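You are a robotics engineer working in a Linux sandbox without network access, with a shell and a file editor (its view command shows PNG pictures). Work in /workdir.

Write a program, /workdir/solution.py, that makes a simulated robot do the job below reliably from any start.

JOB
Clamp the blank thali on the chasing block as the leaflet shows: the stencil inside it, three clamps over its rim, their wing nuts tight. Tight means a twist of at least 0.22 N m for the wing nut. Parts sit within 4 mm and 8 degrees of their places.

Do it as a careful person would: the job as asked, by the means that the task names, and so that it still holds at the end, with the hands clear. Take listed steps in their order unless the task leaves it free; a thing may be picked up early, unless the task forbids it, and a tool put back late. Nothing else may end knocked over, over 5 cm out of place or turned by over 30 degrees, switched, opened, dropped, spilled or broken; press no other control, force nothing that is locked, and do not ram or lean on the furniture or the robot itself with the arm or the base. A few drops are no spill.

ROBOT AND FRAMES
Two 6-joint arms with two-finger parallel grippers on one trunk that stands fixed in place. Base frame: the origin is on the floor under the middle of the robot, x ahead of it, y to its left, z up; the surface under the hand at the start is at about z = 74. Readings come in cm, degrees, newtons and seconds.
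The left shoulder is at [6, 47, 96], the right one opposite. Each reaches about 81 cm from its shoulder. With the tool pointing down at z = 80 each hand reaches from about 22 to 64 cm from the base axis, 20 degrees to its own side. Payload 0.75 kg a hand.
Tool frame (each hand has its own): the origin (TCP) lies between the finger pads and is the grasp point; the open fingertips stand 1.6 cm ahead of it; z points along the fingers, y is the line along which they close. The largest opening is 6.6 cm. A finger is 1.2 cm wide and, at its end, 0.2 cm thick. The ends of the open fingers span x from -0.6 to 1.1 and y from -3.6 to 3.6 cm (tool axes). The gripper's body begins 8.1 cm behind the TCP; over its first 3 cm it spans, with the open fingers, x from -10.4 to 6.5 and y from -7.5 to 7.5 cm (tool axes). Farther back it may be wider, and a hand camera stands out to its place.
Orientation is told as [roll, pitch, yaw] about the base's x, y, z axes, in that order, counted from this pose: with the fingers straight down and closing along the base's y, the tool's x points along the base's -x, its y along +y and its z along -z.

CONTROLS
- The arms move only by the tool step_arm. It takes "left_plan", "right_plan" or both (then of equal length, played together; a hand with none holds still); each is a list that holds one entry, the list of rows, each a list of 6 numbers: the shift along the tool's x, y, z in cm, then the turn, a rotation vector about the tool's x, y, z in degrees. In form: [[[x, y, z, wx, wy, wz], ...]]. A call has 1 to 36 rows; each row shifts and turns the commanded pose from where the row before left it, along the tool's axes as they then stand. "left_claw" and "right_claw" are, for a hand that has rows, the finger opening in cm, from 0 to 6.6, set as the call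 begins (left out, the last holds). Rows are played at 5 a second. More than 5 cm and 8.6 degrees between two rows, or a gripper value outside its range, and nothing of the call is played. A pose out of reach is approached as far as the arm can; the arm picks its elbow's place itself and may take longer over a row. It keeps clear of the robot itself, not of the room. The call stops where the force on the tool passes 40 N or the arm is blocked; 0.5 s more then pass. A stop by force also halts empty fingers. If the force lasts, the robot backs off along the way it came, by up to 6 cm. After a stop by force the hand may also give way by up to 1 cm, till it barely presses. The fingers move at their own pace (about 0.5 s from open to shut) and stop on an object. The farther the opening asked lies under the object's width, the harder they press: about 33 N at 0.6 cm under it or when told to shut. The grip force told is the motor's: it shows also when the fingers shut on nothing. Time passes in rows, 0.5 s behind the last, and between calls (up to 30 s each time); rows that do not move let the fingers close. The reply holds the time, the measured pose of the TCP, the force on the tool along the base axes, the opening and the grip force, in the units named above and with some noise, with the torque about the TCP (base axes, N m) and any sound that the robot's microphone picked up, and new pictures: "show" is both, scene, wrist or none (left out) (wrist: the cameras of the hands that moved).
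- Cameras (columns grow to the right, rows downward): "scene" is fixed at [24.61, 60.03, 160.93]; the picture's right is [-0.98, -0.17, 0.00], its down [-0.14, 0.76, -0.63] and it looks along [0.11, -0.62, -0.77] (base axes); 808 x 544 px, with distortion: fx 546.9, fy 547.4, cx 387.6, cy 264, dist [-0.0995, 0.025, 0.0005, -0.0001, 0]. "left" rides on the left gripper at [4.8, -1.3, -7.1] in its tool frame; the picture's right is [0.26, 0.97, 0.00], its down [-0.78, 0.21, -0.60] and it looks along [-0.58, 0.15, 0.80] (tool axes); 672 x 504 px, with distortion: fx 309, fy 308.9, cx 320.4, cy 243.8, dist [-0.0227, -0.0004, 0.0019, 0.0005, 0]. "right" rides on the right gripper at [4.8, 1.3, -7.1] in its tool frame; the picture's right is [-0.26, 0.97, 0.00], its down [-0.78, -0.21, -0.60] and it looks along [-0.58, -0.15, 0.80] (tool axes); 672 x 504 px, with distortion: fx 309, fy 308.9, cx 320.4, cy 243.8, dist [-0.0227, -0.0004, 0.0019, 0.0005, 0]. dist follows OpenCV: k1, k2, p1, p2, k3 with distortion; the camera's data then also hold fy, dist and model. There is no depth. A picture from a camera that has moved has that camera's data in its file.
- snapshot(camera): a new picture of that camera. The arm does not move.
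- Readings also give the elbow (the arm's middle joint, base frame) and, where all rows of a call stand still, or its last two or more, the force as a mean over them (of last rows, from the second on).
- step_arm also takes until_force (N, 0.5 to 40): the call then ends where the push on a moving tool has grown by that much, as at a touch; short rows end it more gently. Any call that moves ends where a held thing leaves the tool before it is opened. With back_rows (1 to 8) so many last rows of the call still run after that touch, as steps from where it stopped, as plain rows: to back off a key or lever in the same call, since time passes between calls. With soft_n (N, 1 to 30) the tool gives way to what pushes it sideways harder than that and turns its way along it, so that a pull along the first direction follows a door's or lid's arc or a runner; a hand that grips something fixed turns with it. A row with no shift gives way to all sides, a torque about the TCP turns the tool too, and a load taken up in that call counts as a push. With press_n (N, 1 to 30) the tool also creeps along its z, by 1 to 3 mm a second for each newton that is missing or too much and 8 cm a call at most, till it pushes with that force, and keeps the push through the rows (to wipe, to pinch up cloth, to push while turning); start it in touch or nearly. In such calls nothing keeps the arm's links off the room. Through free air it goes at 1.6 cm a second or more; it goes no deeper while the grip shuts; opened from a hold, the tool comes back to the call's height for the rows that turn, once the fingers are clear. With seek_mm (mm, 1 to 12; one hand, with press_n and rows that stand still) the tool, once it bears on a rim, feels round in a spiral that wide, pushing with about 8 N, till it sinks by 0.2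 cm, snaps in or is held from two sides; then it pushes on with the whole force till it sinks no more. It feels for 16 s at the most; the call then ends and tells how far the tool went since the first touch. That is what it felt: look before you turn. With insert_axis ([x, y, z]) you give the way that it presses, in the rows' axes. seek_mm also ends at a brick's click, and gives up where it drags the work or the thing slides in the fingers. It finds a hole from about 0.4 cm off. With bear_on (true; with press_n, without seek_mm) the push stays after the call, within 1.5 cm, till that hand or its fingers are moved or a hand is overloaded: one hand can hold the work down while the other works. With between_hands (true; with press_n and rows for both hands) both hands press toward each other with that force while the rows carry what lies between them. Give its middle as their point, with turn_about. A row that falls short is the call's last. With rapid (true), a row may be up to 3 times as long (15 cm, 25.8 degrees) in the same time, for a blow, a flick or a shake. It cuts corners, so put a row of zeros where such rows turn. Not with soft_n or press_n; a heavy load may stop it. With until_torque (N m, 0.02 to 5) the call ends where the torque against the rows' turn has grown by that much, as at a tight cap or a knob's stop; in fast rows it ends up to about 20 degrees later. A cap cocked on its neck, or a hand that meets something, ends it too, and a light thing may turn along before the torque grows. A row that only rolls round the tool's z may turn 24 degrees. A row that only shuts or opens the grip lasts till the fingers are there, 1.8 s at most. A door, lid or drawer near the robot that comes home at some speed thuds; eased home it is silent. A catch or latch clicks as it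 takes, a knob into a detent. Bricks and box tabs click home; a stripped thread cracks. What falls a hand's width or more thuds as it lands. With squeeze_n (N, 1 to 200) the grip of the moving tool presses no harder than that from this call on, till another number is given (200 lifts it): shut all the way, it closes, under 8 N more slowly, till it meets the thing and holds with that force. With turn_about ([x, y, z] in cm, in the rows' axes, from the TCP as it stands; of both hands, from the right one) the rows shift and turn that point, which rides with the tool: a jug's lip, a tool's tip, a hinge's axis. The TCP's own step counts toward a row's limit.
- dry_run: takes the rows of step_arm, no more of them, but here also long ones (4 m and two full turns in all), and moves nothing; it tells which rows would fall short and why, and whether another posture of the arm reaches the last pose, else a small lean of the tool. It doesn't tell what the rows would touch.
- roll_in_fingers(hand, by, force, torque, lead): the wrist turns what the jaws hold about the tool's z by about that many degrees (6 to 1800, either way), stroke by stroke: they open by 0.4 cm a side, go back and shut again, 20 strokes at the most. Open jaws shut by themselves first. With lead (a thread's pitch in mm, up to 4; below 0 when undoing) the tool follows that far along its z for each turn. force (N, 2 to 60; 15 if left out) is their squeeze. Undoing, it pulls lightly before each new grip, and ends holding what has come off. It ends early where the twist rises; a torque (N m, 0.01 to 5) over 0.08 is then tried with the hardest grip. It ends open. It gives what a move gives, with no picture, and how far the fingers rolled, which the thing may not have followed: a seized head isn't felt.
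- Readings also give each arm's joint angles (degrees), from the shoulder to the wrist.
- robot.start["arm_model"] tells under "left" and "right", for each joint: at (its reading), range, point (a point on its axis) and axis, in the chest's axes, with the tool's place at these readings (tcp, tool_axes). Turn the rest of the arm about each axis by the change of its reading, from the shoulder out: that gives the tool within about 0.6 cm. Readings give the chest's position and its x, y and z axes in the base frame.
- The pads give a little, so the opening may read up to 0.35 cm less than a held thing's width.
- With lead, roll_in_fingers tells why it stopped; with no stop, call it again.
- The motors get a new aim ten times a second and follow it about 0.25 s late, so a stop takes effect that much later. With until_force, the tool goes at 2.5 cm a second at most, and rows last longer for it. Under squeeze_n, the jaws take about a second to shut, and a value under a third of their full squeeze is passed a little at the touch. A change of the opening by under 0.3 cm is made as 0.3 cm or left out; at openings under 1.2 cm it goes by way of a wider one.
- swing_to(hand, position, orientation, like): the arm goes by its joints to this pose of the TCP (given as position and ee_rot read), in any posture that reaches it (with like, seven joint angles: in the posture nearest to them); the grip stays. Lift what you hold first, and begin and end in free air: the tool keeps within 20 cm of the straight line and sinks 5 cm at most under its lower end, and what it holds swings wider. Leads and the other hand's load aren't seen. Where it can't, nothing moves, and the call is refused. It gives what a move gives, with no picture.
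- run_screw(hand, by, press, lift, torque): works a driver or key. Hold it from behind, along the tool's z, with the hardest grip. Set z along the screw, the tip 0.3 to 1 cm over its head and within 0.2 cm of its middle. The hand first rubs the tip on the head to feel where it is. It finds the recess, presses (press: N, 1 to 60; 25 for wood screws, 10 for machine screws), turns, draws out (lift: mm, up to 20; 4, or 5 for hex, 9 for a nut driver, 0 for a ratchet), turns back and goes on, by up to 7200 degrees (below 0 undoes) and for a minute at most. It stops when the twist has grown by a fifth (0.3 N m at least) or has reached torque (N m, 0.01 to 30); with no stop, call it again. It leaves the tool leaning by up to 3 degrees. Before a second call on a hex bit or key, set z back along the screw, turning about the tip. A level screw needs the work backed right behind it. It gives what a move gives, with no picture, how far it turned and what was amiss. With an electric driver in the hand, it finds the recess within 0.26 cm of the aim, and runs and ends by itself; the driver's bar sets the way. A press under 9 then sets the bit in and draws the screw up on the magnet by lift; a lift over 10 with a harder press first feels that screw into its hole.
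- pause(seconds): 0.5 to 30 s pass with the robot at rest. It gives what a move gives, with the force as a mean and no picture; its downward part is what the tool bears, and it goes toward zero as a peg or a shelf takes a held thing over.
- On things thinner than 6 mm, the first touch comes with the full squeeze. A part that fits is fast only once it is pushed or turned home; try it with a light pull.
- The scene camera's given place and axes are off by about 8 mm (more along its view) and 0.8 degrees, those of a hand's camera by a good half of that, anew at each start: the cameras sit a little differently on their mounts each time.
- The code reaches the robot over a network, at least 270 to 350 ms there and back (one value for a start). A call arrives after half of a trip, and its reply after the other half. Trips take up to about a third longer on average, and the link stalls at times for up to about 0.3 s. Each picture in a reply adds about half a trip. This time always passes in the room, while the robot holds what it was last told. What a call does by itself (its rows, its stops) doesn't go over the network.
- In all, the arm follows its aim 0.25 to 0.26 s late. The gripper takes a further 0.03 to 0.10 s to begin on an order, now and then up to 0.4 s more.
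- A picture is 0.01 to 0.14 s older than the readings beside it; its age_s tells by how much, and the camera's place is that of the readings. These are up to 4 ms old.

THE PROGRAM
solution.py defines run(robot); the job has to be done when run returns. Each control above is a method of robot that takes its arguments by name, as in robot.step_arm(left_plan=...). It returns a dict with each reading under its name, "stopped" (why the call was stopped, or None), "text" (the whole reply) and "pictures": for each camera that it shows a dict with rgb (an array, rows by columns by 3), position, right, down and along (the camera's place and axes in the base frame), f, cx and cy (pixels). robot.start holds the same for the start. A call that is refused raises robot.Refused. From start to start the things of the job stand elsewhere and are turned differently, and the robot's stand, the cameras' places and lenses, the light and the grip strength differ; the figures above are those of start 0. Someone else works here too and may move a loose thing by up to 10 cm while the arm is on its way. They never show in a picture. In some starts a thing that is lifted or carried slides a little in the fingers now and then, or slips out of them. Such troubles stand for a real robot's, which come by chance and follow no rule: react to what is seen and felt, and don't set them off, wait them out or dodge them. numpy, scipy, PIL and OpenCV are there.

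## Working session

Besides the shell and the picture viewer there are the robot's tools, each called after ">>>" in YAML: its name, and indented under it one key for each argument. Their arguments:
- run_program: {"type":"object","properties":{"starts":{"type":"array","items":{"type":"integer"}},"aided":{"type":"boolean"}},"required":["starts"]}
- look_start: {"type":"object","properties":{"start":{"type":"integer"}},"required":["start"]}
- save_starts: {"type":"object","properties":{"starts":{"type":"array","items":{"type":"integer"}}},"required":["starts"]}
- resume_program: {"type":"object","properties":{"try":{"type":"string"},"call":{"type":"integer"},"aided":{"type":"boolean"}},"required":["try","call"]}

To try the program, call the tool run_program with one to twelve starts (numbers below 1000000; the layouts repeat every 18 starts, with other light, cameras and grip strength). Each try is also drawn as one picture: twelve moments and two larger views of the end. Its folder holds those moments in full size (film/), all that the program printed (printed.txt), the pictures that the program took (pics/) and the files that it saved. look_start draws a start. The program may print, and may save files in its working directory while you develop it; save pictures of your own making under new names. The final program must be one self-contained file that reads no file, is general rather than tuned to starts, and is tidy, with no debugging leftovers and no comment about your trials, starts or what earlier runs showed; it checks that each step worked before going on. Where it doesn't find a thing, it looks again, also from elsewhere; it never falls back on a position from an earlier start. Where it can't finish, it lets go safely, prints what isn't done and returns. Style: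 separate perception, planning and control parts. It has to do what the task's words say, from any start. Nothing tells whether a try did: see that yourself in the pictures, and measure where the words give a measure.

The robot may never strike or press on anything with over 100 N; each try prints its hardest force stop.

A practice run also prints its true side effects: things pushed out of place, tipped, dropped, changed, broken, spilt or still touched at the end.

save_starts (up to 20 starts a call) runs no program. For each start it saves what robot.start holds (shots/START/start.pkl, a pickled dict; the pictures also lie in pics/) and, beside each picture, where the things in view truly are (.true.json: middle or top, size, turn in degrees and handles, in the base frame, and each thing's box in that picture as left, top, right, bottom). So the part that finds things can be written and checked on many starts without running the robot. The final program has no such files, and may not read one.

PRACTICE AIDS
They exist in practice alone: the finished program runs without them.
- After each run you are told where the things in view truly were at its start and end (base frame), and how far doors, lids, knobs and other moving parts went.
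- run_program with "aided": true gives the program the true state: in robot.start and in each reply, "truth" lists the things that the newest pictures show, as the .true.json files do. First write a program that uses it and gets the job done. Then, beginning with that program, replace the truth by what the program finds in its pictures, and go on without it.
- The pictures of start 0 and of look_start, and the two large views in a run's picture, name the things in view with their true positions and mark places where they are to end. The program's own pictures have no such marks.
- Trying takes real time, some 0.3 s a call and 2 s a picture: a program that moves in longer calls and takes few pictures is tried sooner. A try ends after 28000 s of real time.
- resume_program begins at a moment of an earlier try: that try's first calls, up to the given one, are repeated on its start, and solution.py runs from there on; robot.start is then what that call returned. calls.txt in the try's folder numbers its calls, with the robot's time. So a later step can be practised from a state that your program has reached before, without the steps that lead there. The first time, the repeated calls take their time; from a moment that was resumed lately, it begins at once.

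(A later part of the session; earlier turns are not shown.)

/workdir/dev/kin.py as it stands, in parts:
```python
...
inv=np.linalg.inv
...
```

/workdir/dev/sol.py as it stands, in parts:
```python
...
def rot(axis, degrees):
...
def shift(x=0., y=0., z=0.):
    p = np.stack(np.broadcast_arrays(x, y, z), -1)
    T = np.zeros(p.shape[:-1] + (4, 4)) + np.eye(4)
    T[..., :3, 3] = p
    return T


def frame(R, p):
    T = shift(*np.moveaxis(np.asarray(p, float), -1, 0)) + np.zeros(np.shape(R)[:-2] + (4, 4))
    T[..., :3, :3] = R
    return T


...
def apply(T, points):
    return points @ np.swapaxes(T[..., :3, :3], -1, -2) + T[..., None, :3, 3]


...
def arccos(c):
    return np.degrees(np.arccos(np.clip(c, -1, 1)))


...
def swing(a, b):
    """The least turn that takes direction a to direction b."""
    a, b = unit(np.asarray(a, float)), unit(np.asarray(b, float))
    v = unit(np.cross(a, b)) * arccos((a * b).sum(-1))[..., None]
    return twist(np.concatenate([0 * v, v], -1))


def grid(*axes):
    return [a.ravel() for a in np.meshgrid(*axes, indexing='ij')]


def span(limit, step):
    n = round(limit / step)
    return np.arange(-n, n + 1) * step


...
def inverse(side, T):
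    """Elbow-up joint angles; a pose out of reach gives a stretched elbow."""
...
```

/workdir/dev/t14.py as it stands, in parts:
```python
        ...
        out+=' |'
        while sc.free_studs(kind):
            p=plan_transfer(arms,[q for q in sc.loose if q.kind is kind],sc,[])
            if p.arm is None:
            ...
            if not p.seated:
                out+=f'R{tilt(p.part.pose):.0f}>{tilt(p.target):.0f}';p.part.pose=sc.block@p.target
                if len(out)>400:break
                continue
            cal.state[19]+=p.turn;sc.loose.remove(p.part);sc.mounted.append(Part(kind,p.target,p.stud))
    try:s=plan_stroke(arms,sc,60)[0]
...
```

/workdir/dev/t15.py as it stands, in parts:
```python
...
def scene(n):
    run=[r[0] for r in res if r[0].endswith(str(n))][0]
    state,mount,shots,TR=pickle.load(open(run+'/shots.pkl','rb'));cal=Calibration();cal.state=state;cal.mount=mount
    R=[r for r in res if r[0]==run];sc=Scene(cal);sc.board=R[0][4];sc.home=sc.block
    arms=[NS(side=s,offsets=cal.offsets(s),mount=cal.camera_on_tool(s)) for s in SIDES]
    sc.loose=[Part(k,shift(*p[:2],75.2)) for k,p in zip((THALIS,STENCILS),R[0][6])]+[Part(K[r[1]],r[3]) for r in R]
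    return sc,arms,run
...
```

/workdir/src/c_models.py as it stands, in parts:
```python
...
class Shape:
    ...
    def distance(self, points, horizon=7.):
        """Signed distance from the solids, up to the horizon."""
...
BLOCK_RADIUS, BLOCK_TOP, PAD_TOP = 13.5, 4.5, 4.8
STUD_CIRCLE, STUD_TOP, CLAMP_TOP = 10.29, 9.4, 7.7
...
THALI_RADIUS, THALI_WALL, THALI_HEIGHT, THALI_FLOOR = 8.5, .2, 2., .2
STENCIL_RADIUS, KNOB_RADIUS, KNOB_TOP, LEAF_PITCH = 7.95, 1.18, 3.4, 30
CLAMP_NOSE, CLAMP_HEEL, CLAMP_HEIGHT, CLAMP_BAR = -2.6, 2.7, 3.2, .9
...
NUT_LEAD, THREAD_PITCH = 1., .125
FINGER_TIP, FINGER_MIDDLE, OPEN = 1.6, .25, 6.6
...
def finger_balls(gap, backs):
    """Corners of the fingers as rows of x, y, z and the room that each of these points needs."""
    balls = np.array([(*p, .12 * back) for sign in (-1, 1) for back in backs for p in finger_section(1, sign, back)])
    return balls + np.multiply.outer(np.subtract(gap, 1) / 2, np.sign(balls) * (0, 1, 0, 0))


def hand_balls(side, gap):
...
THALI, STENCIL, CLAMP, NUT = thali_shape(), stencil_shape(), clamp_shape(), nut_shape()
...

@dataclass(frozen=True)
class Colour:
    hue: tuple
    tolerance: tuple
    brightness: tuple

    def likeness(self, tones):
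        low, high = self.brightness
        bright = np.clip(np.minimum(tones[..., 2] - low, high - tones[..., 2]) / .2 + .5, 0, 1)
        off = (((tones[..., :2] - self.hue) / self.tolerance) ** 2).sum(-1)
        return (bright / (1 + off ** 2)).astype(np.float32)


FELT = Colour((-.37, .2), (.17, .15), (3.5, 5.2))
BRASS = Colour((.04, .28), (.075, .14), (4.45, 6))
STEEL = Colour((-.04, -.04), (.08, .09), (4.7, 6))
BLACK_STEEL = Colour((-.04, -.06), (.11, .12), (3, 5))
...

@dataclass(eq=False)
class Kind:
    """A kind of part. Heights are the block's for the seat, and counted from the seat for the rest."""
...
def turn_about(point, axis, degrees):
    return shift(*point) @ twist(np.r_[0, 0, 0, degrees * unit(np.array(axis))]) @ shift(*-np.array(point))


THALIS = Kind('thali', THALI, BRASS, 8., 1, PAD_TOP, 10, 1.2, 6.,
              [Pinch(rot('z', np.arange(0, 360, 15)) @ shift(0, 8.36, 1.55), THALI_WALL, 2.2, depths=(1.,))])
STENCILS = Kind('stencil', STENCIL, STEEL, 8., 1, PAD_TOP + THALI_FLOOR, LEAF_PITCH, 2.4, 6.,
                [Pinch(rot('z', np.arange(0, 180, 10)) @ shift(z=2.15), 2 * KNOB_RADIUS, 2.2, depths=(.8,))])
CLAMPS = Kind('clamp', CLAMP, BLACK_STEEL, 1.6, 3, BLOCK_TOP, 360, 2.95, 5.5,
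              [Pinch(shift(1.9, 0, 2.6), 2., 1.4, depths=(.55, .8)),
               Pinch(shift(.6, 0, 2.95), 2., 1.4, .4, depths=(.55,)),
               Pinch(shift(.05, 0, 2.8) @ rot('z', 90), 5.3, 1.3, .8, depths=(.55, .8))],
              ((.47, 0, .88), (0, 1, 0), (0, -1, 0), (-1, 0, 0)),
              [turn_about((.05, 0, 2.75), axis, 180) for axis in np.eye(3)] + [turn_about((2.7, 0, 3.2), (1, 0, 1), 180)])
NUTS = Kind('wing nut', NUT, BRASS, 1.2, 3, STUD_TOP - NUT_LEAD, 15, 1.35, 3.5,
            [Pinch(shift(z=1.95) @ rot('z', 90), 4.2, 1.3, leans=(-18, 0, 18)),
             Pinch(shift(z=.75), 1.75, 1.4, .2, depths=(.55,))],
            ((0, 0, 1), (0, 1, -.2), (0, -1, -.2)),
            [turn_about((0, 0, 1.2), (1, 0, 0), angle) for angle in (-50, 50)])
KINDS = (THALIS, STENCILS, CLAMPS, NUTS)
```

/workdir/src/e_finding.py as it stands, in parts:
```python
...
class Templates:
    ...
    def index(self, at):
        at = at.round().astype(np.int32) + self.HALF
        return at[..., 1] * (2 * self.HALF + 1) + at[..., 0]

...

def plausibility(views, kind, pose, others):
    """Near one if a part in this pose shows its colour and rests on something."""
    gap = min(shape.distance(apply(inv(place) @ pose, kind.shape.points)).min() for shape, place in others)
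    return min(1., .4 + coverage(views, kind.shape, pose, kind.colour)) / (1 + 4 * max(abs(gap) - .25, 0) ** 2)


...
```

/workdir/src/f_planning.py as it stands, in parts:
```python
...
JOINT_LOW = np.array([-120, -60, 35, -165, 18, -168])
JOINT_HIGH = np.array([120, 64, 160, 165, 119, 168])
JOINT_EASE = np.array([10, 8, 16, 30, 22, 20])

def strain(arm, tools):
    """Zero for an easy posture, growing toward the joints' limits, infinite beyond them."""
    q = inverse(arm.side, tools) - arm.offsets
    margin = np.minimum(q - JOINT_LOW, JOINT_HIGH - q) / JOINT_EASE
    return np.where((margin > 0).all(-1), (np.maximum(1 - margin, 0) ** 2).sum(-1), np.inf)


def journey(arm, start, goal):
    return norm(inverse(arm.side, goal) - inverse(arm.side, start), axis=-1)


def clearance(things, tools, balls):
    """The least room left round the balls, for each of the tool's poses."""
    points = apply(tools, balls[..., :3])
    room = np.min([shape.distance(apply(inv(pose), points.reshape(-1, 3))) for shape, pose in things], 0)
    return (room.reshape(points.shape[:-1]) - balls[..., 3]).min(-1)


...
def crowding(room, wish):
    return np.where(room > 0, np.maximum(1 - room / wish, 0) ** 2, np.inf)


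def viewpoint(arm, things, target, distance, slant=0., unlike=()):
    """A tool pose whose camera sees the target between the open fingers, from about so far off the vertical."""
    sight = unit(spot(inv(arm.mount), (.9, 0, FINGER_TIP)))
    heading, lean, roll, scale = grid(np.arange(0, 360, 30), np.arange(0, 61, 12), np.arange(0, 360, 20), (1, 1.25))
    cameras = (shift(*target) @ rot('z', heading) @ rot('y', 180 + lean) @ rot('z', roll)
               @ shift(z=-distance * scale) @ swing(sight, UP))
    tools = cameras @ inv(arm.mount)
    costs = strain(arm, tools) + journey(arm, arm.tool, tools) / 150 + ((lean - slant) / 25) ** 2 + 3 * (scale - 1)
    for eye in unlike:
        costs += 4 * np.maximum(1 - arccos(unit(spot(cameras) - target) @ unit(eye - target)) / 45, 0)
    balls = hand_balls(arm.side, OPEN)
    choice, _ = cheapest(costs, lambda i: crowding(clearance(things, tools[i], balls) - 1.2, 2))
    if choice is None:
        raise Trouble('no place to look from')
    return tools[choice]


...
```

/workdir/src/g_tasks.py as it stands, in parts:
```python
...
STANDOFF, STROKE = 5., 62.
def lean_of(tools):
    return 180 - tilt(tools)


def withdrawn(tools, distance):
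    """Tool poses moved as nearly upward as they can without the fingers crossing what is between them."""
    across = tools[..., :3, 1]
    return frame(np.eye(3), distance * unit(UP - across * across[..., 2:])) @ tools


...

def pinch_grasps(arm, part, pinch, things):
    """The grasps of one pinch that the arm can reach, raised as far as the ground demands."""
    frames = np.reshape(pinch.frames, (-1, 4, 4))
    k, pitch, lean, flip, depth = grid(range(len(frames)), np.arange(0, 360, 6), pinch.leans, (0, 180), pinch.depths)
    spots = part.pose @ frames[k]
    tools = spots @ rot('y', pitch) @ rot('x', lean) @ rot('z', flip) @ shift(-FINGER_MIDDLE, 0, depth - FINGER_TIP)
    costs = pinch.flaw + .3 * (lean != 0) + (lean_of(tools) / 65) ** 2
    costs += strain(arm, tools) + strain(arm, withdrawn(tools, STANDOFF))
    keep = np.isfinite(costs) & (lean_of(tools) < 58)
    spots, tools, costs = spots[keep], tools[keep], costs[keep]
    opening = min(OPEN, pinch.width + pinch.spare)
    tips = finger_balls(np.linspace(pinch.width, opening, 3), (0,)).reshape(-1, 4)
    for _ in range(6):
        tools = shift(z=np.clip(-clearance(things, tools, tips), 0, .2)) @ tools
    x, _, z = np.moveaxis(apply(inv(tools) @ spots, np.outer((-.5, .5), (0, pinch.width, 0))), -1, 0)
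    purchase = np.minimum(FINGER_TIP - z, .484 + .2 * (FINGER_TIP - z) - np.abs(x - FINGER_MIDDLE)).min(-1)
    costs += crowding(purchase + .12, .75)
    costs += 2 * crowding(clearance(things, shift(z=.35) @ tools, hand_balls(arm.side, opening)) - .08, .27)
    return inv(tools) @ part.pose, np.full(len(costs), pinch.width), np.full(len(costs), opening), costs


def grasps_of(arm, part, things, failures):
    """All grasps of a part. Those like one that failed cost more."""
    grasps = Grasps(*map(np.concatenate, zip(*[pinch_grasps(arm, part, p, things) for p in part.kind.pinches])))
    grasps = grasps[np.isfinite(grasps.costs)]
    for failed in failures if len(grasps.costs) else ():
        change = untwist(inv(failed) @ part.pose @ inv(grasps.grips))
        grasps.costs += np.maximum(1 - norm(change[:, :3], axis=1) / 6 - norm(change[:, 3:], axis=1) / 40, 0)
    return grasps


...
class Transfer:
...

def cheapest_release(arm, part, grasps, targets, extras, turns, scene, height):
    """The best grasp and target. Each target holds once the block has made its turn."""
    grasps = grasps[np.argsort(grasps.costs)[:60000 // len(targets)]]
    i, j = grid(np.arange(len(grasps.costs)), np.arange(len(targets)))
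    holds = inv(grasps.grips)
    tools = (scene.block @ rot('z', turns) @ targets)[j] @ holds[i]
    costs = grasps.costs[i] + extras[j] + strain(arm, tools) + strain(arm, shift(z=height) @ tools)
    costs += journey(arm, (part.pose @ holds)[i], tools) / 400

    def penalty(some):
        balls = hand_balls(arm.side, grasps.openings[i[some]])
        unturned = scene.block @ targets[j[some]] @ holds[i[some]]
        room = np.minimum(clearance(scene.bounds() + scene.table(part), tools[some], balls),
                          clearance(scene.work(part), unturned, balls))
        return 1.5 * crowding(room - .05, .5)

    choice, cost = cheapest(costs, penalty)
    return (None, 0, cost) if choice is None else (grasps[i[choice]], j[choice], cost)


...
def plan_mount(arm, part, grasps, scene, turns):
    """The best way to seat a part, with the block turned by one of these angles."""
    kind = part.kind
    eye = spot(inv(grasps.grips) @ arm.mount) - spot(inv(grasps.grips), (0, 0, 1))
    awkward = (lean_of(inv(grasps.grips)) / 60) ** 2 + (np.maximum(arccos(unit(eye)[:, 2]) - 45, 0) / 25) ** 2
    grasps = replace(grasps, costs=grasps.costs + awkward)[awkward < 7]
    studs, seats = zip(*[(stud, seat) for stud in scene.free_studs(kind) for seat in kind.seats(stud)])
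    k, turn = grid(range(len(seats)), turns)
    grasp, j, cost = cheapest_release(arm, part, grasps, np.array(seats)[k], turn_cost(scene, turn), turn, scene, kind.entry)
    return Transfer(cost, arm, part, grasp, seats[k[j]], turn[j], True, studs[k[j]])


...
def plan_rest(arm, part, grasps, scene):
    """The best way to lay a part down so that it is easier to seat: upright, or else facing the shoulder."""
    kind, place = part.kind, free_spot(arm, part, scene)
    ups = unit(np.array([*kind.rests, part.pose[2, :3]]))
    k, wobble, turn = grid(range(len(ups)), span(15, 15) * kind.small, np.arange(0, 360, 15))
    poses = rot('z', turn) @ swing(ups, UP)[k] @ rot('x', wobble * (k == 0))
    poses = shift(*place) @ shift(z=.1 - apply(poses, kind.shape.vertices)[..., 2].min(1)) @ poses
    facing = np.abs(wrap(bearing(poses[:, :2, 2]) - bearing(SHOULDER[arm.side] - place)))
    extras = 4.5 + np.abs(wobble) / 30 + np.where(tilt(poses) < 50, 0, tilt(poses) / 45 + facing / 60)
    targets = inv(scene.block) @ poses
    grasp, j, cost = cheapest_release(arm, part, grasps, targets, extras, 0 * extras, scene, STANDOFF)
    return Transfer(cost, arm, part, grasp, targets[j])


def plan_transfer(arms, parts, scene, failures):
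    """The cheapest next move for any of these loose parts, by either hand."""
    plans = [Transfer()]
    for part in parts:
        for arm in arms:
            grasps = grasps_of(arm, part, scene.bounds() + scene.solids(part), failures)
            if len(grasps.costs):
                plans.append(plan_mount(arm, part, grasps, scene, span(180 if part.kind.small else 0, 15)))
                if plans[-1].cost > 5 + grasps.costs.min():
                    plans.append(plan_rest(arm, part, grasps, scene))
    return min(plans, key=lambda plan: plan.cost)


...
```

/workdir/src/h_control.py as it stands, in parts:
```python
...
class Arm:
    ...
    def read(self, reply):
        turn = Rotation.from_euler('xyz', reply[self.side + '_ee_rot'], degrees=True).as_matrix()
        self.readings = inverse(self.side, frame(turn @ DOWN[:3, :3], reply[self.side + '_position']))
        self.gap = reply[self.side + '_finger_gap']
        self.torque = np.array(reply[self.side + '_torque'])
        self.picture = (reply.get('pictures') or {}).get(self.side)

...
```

View /workdir/view/g.png

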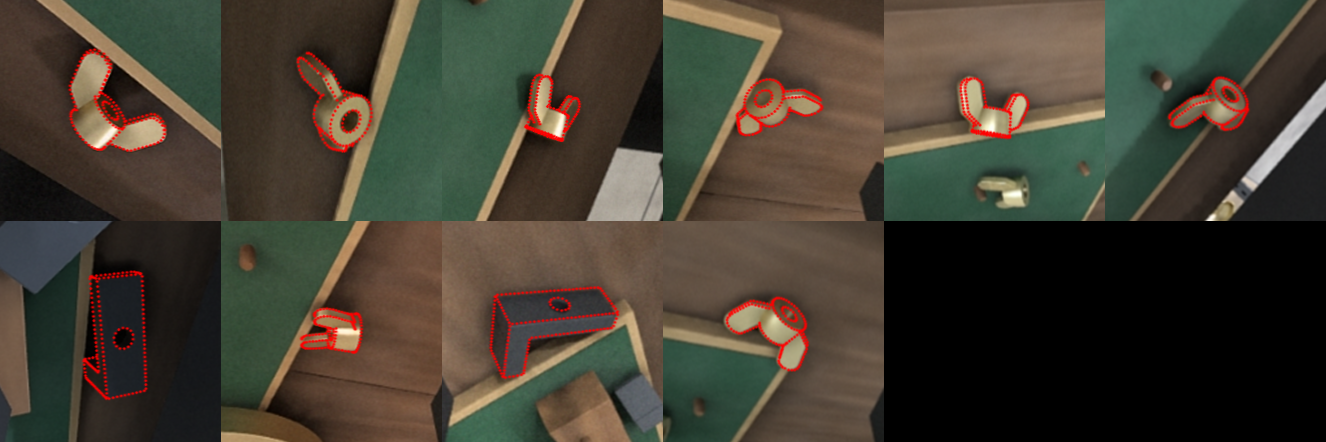

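```bash
cd /workdir && python3 - <<'EOF'
p='src/c_models.py';s=open(p).read()
i=s.index('@dataclass\nclass Pinch');j=s.index('@dataclass(eq=False)\nclass Kind')
s=s[:i]+'''@dataclass
class Pinch:
    """Pairs of opposite spots on a part; the tool may pitch about the line that joins them."""
    pairs: np.ndarray
    flaw: float = 0.
    spares: tuple = (1.3, .6)
    depths: tuple = (.55, .9)
    leans: tuple = (-15, 0, 15)


def turned(pair, *angles):
    return apply(rot('z', np.array(angles)), np.array(pair, float))


'''+s[j:]
i=s.index("THALIS = Kind");j=s.index("KINDS =")
s=s[:i]+'''THALIS = Kind('thali', THALI, BRASS, 8., 1, PAD_TOP, 10, 1.2, 6.,
              [Pinch(turned([(8.26, 0, 1.55), (8.46, 0, 1.55)], *range(0, 360, 15)), 0, (2.2,), (1.,), (0,))])
STENCILS = Kind('stencil', STENCIL, STEEL, 8., 1, PAD_TOP + THALI_FLOOR, LEAF_PITCH, 2.4, 6.,
                [Pinch(turned([(-KNOB_RADIUS, 0, 2.15), (KNOB_RADIUS, 0, 2.15)], *range(0, 180, 15)), 0, (2.2,), (.8,), (0,))])
CLAMPS = Kind('clamp', CLAMP, BLACK_STEEL, 1.6, 3, BLOCK_TOP, 360, 2.95, 5.5,
              [Pinch([[(1.9, -1, 2.6), (1.9, 1, 2.6)]]),
               Pinch([[(x, -1, 2.9), (x, 1, 2.9)] for x in (.6, -1.2)], .5, depths=(.55,)),
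               Pinch([[(CLAMP_NOSE, 0, 2.8), (CLAMP_HEEL, 0, 2.8)]], .6),
               Pinch([[(-1.2, 0, 2.3), (-1.2, 0, 3.2)], [(2.2, 0, 0), (2.2, 0, 3.2)], [(1.7, 0, 1), (2.7, 0, 1)]], .8,
                     depths=(.7,))],
              ((.47, 0, .88), (0, 1, 0), (0, -1, 0), (-1, 0, 0)),
              [turn_about((.05, 0, 2.75), axis, 180) for axis in np.eye(3)] + [turn_about((2.7, 0, 3.2), (1, 0, 1), 180)])
NUTS = Kind('wing nut', NUT, BRASS, 1.2, 3, STUD_TOP - NUT_LEAD, 15, 1.35, 3.5,
            [Pinch([[(-2.1, 0, 1.95), (2.1, 0, 1.95)]]),
             Pinch(turned([(0, -.89, .6), (0, .89, .6)], 0, -25, 25), .3, depths=(.45,)),
             Pinch(turned([(-1.7, 0, .75), (2.05, 0, 2.1)], 0, 180), 1.5, depths=(.55,)),
             Pinch(turned([(.75, 0, 0), (1.4, 0, 2.38)], 0, 180), 1.5, depths=(.55,)),
             Pinch(turned([(1.5, -.17, 1.6), (1.5, .17, 1.6)], 0, 180), 1., depths=(.55,))],
            ((0, 0, 1), (0, 1, -.2), (0, -1, -.2)),
            [turn_about((0, 0, 1.2), (1, 0, 0), angle) for angle in (-50, 50)])
'''+s[j:]
open(p,'w').write(s)

p='src/f_planning.py';s=open(p).read()
s=s.replace('''def strain(arm, tools):
    """Zero for an easy posture, growing toward the joints' limits, infinite beyond them."""
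    q = inverse(arm.side, tools) - arm.offsets
    margin = np.minimum(q - JOINT_LOW, JOINT_HIGH - q) / JOINT_EASE
    return np.where((margin > 0).all(-1), (np.maximum(1 - margin, 0) ** 2).sum(-1), np.inf)


def journey(arm, start, goal):
    return norm(inverse(arm.side, goal) - inverse(arm.side, start), axis=-1)
''','''def strain(arm, tools, start=0., haste=0.):
    """Zero for an easy posture, growing toward the joints' limits, infinite beyond them.
    With haste, each degree of travel from the start counts that much."""
    q = inverse(arm.side, tools)
    margin = np.minimum(q - arm.offsets - JOINT_LOW, JOINT_HIGH + arm.offsets - q) / JOINT_EASE
    cramp = np.where((margin > 0).all(-1), (np.maximum(1 - margin, 0) ** 2).sum(-1), np.inf)
    return cramp + haste * norm(q - start, axis=-1)
''').replace("strain(arm, tools) + journey(arm, arm.tool, tools) / 150","strain(arm, tools, arm.joints, 1 / 150)")
open(p,'w').write(s)

p='src/g_tasks.py';s=open(p).read()
i=s.index("def pinch_grasps");j=s.index("def grasps_of")
s=s[:i]+'''def pinch_grasps(arm, part, pinch, things):
    """The grasps of one pinch that the arm can reach, raised as far as the ground demands."""
    pairs = apply(part.pose, np.array(pinch.pairs, float))
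    across = pairs[:, 1] - pairs[:, 0]
    k, pitch, lean, flip, depth, spare = grid(range(len(pairs)), np.arange(0, 360, 6), pinch.leans, (0, 180),
                                              pinch.depths, pinch.spares)
    tools = (frame(swing(np.eye(3)[1], across)[:, :3, :3], pairs.mean(1))[k] @ rot('y', pitch) @ rot('x', lean)
             @ rot('z', flip) @ shift(-FINGER_MIDDLE, 0, depth - FINGER_TIP))
    costs = pinch.flaw + .4 * (lean != 0) + .8 * (spare < 1) + (lean_of(tools) / 65) ** 2
    costs += strain(arm, tools) + strain(arm, withdrawn(tools, STANDOFF))
    keep = np.isfinite(costs) & (lean_of(tools) < 58)
    pairs, tools, costs, widths = pairs[k][keep], tools[keep], costs[keep], norm(across, axis=1)[k][keep]
    openings = np.minimum(OPEN, widths + spare[keep])
    tips = np.concatenate([finger_balls(gap, (0,)) for gap in (widths, openings)], 1)
    for _ in range(5):
        tools = shift(z=np.clip(-clearance(things, tools, tips), 0, .25)) @ tools
    costs += crowding(pad_margin(apply(inv(tools), pairs)).min(-1) + .12, .75)
    points = apply(inv(tools) @ part.pose, part.kind.shape.points)
    beyond = np.abs(points[..., 1]) - widths[:, None] / 2 - .1 * (FINGER_TIP - points[..., 2])
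    costs[((pad_margin(points) > 0) & (beyond > .2) & (beyond < 3)).any(1)] = np.inf
    keep = np.isfinite(costs)
    room = clearance(things, shift(z=.35) @ tools[keep], hand_balls(arm.side, openings[keep]))
    return inv(tools[keep]) @ part.pose, widths[keep], openings[keep], costs[keep] + 2 * crowding(room - .08, .27)


'''+s[j:]
s=s.replace('''@dataclass
class Grasps:''','''def pad_margin(points):
    """How far inside the pads' outline points lie, seen along the line on which the fingers close."""
    back = FINGER_TIP - points[..., 2]
    return np.minimum(back, .484 + .2 * back - np.abs(points[..., 0] - FINGER_MIDDLE))


@dataclass
class Grasps:''')
i=s.index("def cheapest_release");j=s.index("    def penalty(some)")
s=s[:i]+'''def cheapest_release(arm, part, grasps, targets, extras, turns, scene, height, steepest):
    """The best grasp and target. Each target holds once the block has made its turn."""
    holds = inv(grasps.grips)
    i, j = np.nonzero(arccos(-holds[:, :3, 2] @ targets[:, 2, :3].T) < steepest)
    likely = np.argsort(grasps.costs[i] + extras[j])[:80000]
    i, j = i[likely], j[likely]
    tools = (scene.block @ rot('z', turns) @ targets)[j] @ holds[i]
    costs = grasps.costs[i] + extras[j] + strain(arm, shift(z=height) @ tools)
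    costs += strain(arm, tools, inverse(arm.side, part.pose @ holds)[i], 1 / 400)

'''+s[j:]
s=s.replace("[awkward < 7]","[np.abs(grasps.grips[:, 1, 2]) < .5]").replace("turn, scene, kind.entry)","turn, scene, kind.entry, 100)").replace("scene, STANDOFF)","scene, STANDOFF, 55)")
s=s.replace("""            if len(grasps.costs):
                plans.append(plan_mount(arm, part, grasps, scene, span(180 if part.kind.small else 0, 15)))
                if plans[-1].cost > 5 + grasps.costs.min():
                    plans.append(plan_rest(arm, part, grasps, scene))
""","""            if len(grasps.costs):
                plans.append(plan_mount(arm, part, grasps, scene, span(180 if part.kind.small else 0, 15)))
                if plans[-1].cost > 4 + grasps.costs.min():
                    plans.append(plan_rest(arm, part, grasps, scene))
                    plans[-1].cost += rests
""").replace("def plan_transfer(arms, parts, scene, failures):","def plan_transfer(arms, parts, scene, failures, rests):")
open(p,'w').write(s)
p='src/e_finding.py';s=open(p).read()
s=s.replace('''def plausibility(views, kind, pose, others):
    """Near one if a part in this pose shows its colour and rests on something."""
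    gap = min(shape.distance(apply(inv(place) @ pose, kind.shape.points)).min() for shape, place in others)
''','''def gap_under(shape, pose, others):
    return min(other.distance(apply(inv(place) @ pose, shape.points)).min() for other, place in others)


def grounded(shape, pose, others):
    """The pose raised or lowered a little, so that the part touches what it lies on."""
    return shift(z=-np.clip(gap_under(shape, pose, others), -.3, .3)) @ pose


def plausibility(views, kind, pose, others):
    """Near one if a part in this pose shows its colour and rests on something."""
    gap = gap_under(kind.shape, pose, others)
''')
open(p,'w').write(s)
EOF
python3 build.py dev/x1.py; cd dev
sed -i 's/Part(K\[r\[1\]\],r\[3\])/Part(K[r[1]],grounded(K[r[1]].shape,r[3],[(TABLE,r[4]),(BOARD,r[4])]))/' t14.py t15.py
sed -i 's/q.kind is kind\],sc,\[\])/q.kind is kind],sc,[],rests)/; s/^        while sc.free/        rests=0\n&/; s/p.part.pose=sc.block@p.target$/&;rests+=2/; s/cal.state\[19\]+=p.turn;/rests=0;&/; s/len(out)>400/len(out)>250/' t14.py
export OMP_NUM_THREADS=1 OPENBLAS_NUM_THREADS=1; python3 t14.py 0 > o0 2>&1 & python3 t14.py 1 > o1 2>&1; wait; cat o0 o1; python3 t15.py
```

```text
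12 [57. -1.] | l0.6/30/30 | r1.1/42/42 | r0.3/15/12 l0.9/12/15 r1.9/6/35t-90 | l2.2/45/52 l4.3/17/77t60 l5.2/24/81t-120 stroke 42.0 9
18 [41. -2.] | l0.1/0/0 | r0.2/6/6 | r0.6/12/16 r1.2/0/28t60 r1.9/18/32t-120 | l3.4/37/63 l4.2/46/56 l10.9/3/3R136>136 l10.9/24/24R136>136 l12.9/24/24R136>136 l14.9/24/24R136>136 l16.0/51/88t120 stroke 60.0 12
20 [52. -5.] | l0.6/30/30 | r0.3/18/18 | r0.2/8/7 r1.0/12/2t60 r2.0/24/18t105 | l3.3/36/79 l5.2/54/48 l6.8/38/58t-60 stroke 60.0 9
22 [53. -5.] | l0.7/30/30 | r0.4/18/18 | r0.2/18/10 r1.1/23/18t60 r2.3/6/36t105 | r2.6/46/53 l2.8/43/53 l5.9/27/64t-60 stroke 60.0 10
24 [47. -0.] | l0.1/0/0 | r0.5/18/18 | r0.1/6/8 r1.6/14/37t45 r3.8/36/55t-60 | r3.0/35/61 l6.0/39/75 l7.9/19/6R93>101 l4.5/50/55 stroke 60.0 19
26 [52. -7.] | l0.8/36/36 | r0.3/18/18 | r0.3/12/16 r1.5/0/42t45 r2.8/36/54t-60 | r2.9/23/75 l4.6/31/83t15 l9.1/50/85t120 stroke 60.0 9
28 [ 42. -10.] | l0.5/24/24 | r0.1/0/0 | r0.9/18/11 r4.3/55/39 r8.2/18/18R89>89 r2.8/42/47t-15 | l2.5/33/65 l4.6/42/73 l5.1/41/63t45 stroke 60.0 9
31 [38. -4.] | l0.2/0/0 | r0.1/0/0 | r0.3/13/11 r0.5/29/13 r2.3/6/48t-90 | l5.6/46/74 l7.5/26/76t-15 l9.5/6/6R142>142 l10.9/19/19R142>142 l12.8/19/19R142>142 l14.8/19/19R142>142 l16.8/19/19R142>142 l17.2/47/95t150 stroke 60.0 13
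34 [46. -0.] | l0.1/0/0 | r0.3/18/18 | r0.3/6/6 r1.2/12/16t45 r1.6/6/22t-120 | l2.7/41/56 l4.7/25/77t60 l5.3/45/60 stroke 60.0 9
14 [43. -7.] | l0.3/12/12 | r0.1/0/0 | r0.2/18/10 r0.9/0/0t-45 r8.0/12/12R90>90 r3.5/48/42t30 | l0.4/6/6 l3.9/32/70 l6.5/32/57 stroke 60.0 10
19 [41. -7.] | l0.2/6/6 | r0.1/0/0 | r0.2/18/10 r0.8/41/13 r1.8/18/25t-60 | l2.4/31/65 l3.6/36/63 l7.5/12/1R95>101 l4.3/55/49t-45 stroke 60.0 17
21 [52. -6.] | l0.7/30/30 | r0.3/18/18 | r0.2/11/2 r0.9/2/1t60 r2.7/48/39t45 | l3.0/42/73 l3.9/42/44t-60 l5.0/56/36t-90 stroke 60.0 8
23 [51. -4.] | l0.4/24/24 | r0.4/18/18 | r0.2/6/8 r1.2/12/16t60 r2.1/30/12t120 | l2.5/39/58 l2.7/39/61 l3.8/54/62t-120 stroke 60.0 10
25 [ 39. -11.] | l0.4/18/18 | r0.1/0/0 | r0.5/30/2 r1.1/28/15 r7.7/6/6R89>89 r4.0/55/37t-30 | l2.0/44/52 r3.3/43/43 l4.8/41/60t-45 stroke 60.0 9
27 [38. -6.] | l0.2/0/0 | r0.1/0/0 | r0.2/12/13 r0.7/6/6 r3.7/29/5t-60 | l2.6/24/75 l2.8/42/72 l9.9/11/12R115>101 l4.0/55/49t30 stroke 60.0 9
29 [52. -5.] | l0.7/30/30 | r0.4/24/24 | r0.3/3/0 r1.0/12/16t60 r4.3/48/45t45 | l2.3/46/51 l2.5/36/60t-60 r6.9/19/82t-60 stroke 60.0 10
33 [47. -0.] | l0.2/0/0 | r0.3/18/18 | r0.5/12/16 r2.9/43/46t-15 r7.3/1/1R89>89 r7.4/49/43t-105 | l2.9/48/66 l2.9/42/73 l4.6/42/62 stroke 60.0 11
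35 [52. -4.] | l0.5/24/24 | r0.4/24/24 | r1.9/48/40 l2.6/42/48t30 r4.4/40/50t60 | r3.4/20/84 l5.0/23/73 l8.4/19/19R138>138 l10.0/19/19R138>138 l12.0/19/19R138>138 l14.0/52/89t-120 stroke 60.0 14
14 wing nut 1.7 [29.85 30.1  74.96] board [-12.82  37.19  -0.21] tilt 88.0 x [ 0.78 -0.5   0.38] low -1.2
18 wing nut 2.2 [24.46 16.1  75.  ] board [-16.4   17.48  -0.21] tilt 136.0 x [ 0.37 -0.93 -0.  ] low -1.2
20 wing nut 1.6 [34.95 28.03 74.98] board [-16.22  33.26  -0.22] tilt 88.0 x [ 0.93 -0.04  0.36] low -1.2
21 wing nut 1.6 [36.   20.69 74.94] board [-15.84  26.62  -0.18] tilt 86.0 x [-0.55  0.73 -0.4 ] low -1.2
21 wing nut 1.5 [35.8  28.93 74.9 ] board [-16.16  34.86  -0.22] tilt 89.0 x [0.93 0.11 0.36] low -1.19
25 wing nut 1.5 [25.17 16.78 75.24] board [-15.97  26.76  -0.16] tilt 86.0 x [-0.91 -0.15 -0.4 ] low -1.2
25 wing nut 2.2 [30.16 27.54 74.99] board [-10.82  37.44  -0.4 ] tilt 101.0 x [ 0.76 -0.65 -0.08] low -1.2
26 wing nut 1.9 [35.59 17.99 74.87] board [-16.57  24.46  -0.22] tilt 134.0 x [-0.5  -0.86  0.02] low -1.21
27 wing nut 1.8 [23.84 18.66 76.03] board [-13.25  24.28   0.74] tilt 115.0 x [-0.91 -0.42 -0.  ] low 0.0
27 clamp inf [ 20.86 -23.16  74.7 ] board [-16.39 -17.53  -0.56] tilt 28.0 x [-0.01  0.88  0.47] low -1.2
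28 wing nut 1.8 [34.88 26.49 74.85] board [-6.66 37.04 -0.23] tilt 90.0 x [-0.91 -0.18  0.37] low -1.19
31 wing nut 1.5 [27.4  33.28 75.06] board [-13.61  37.03  -0.15] tilt 88.0 x [-0.08  0.92 -0.39] low -1.15
33 wing nut 1.7 [30.02 33.37 75.1 ] board [-15.75  33.98  -0.05] tilt 88.0 x [-0.19 -0.9  -0.39] low -1.03
```

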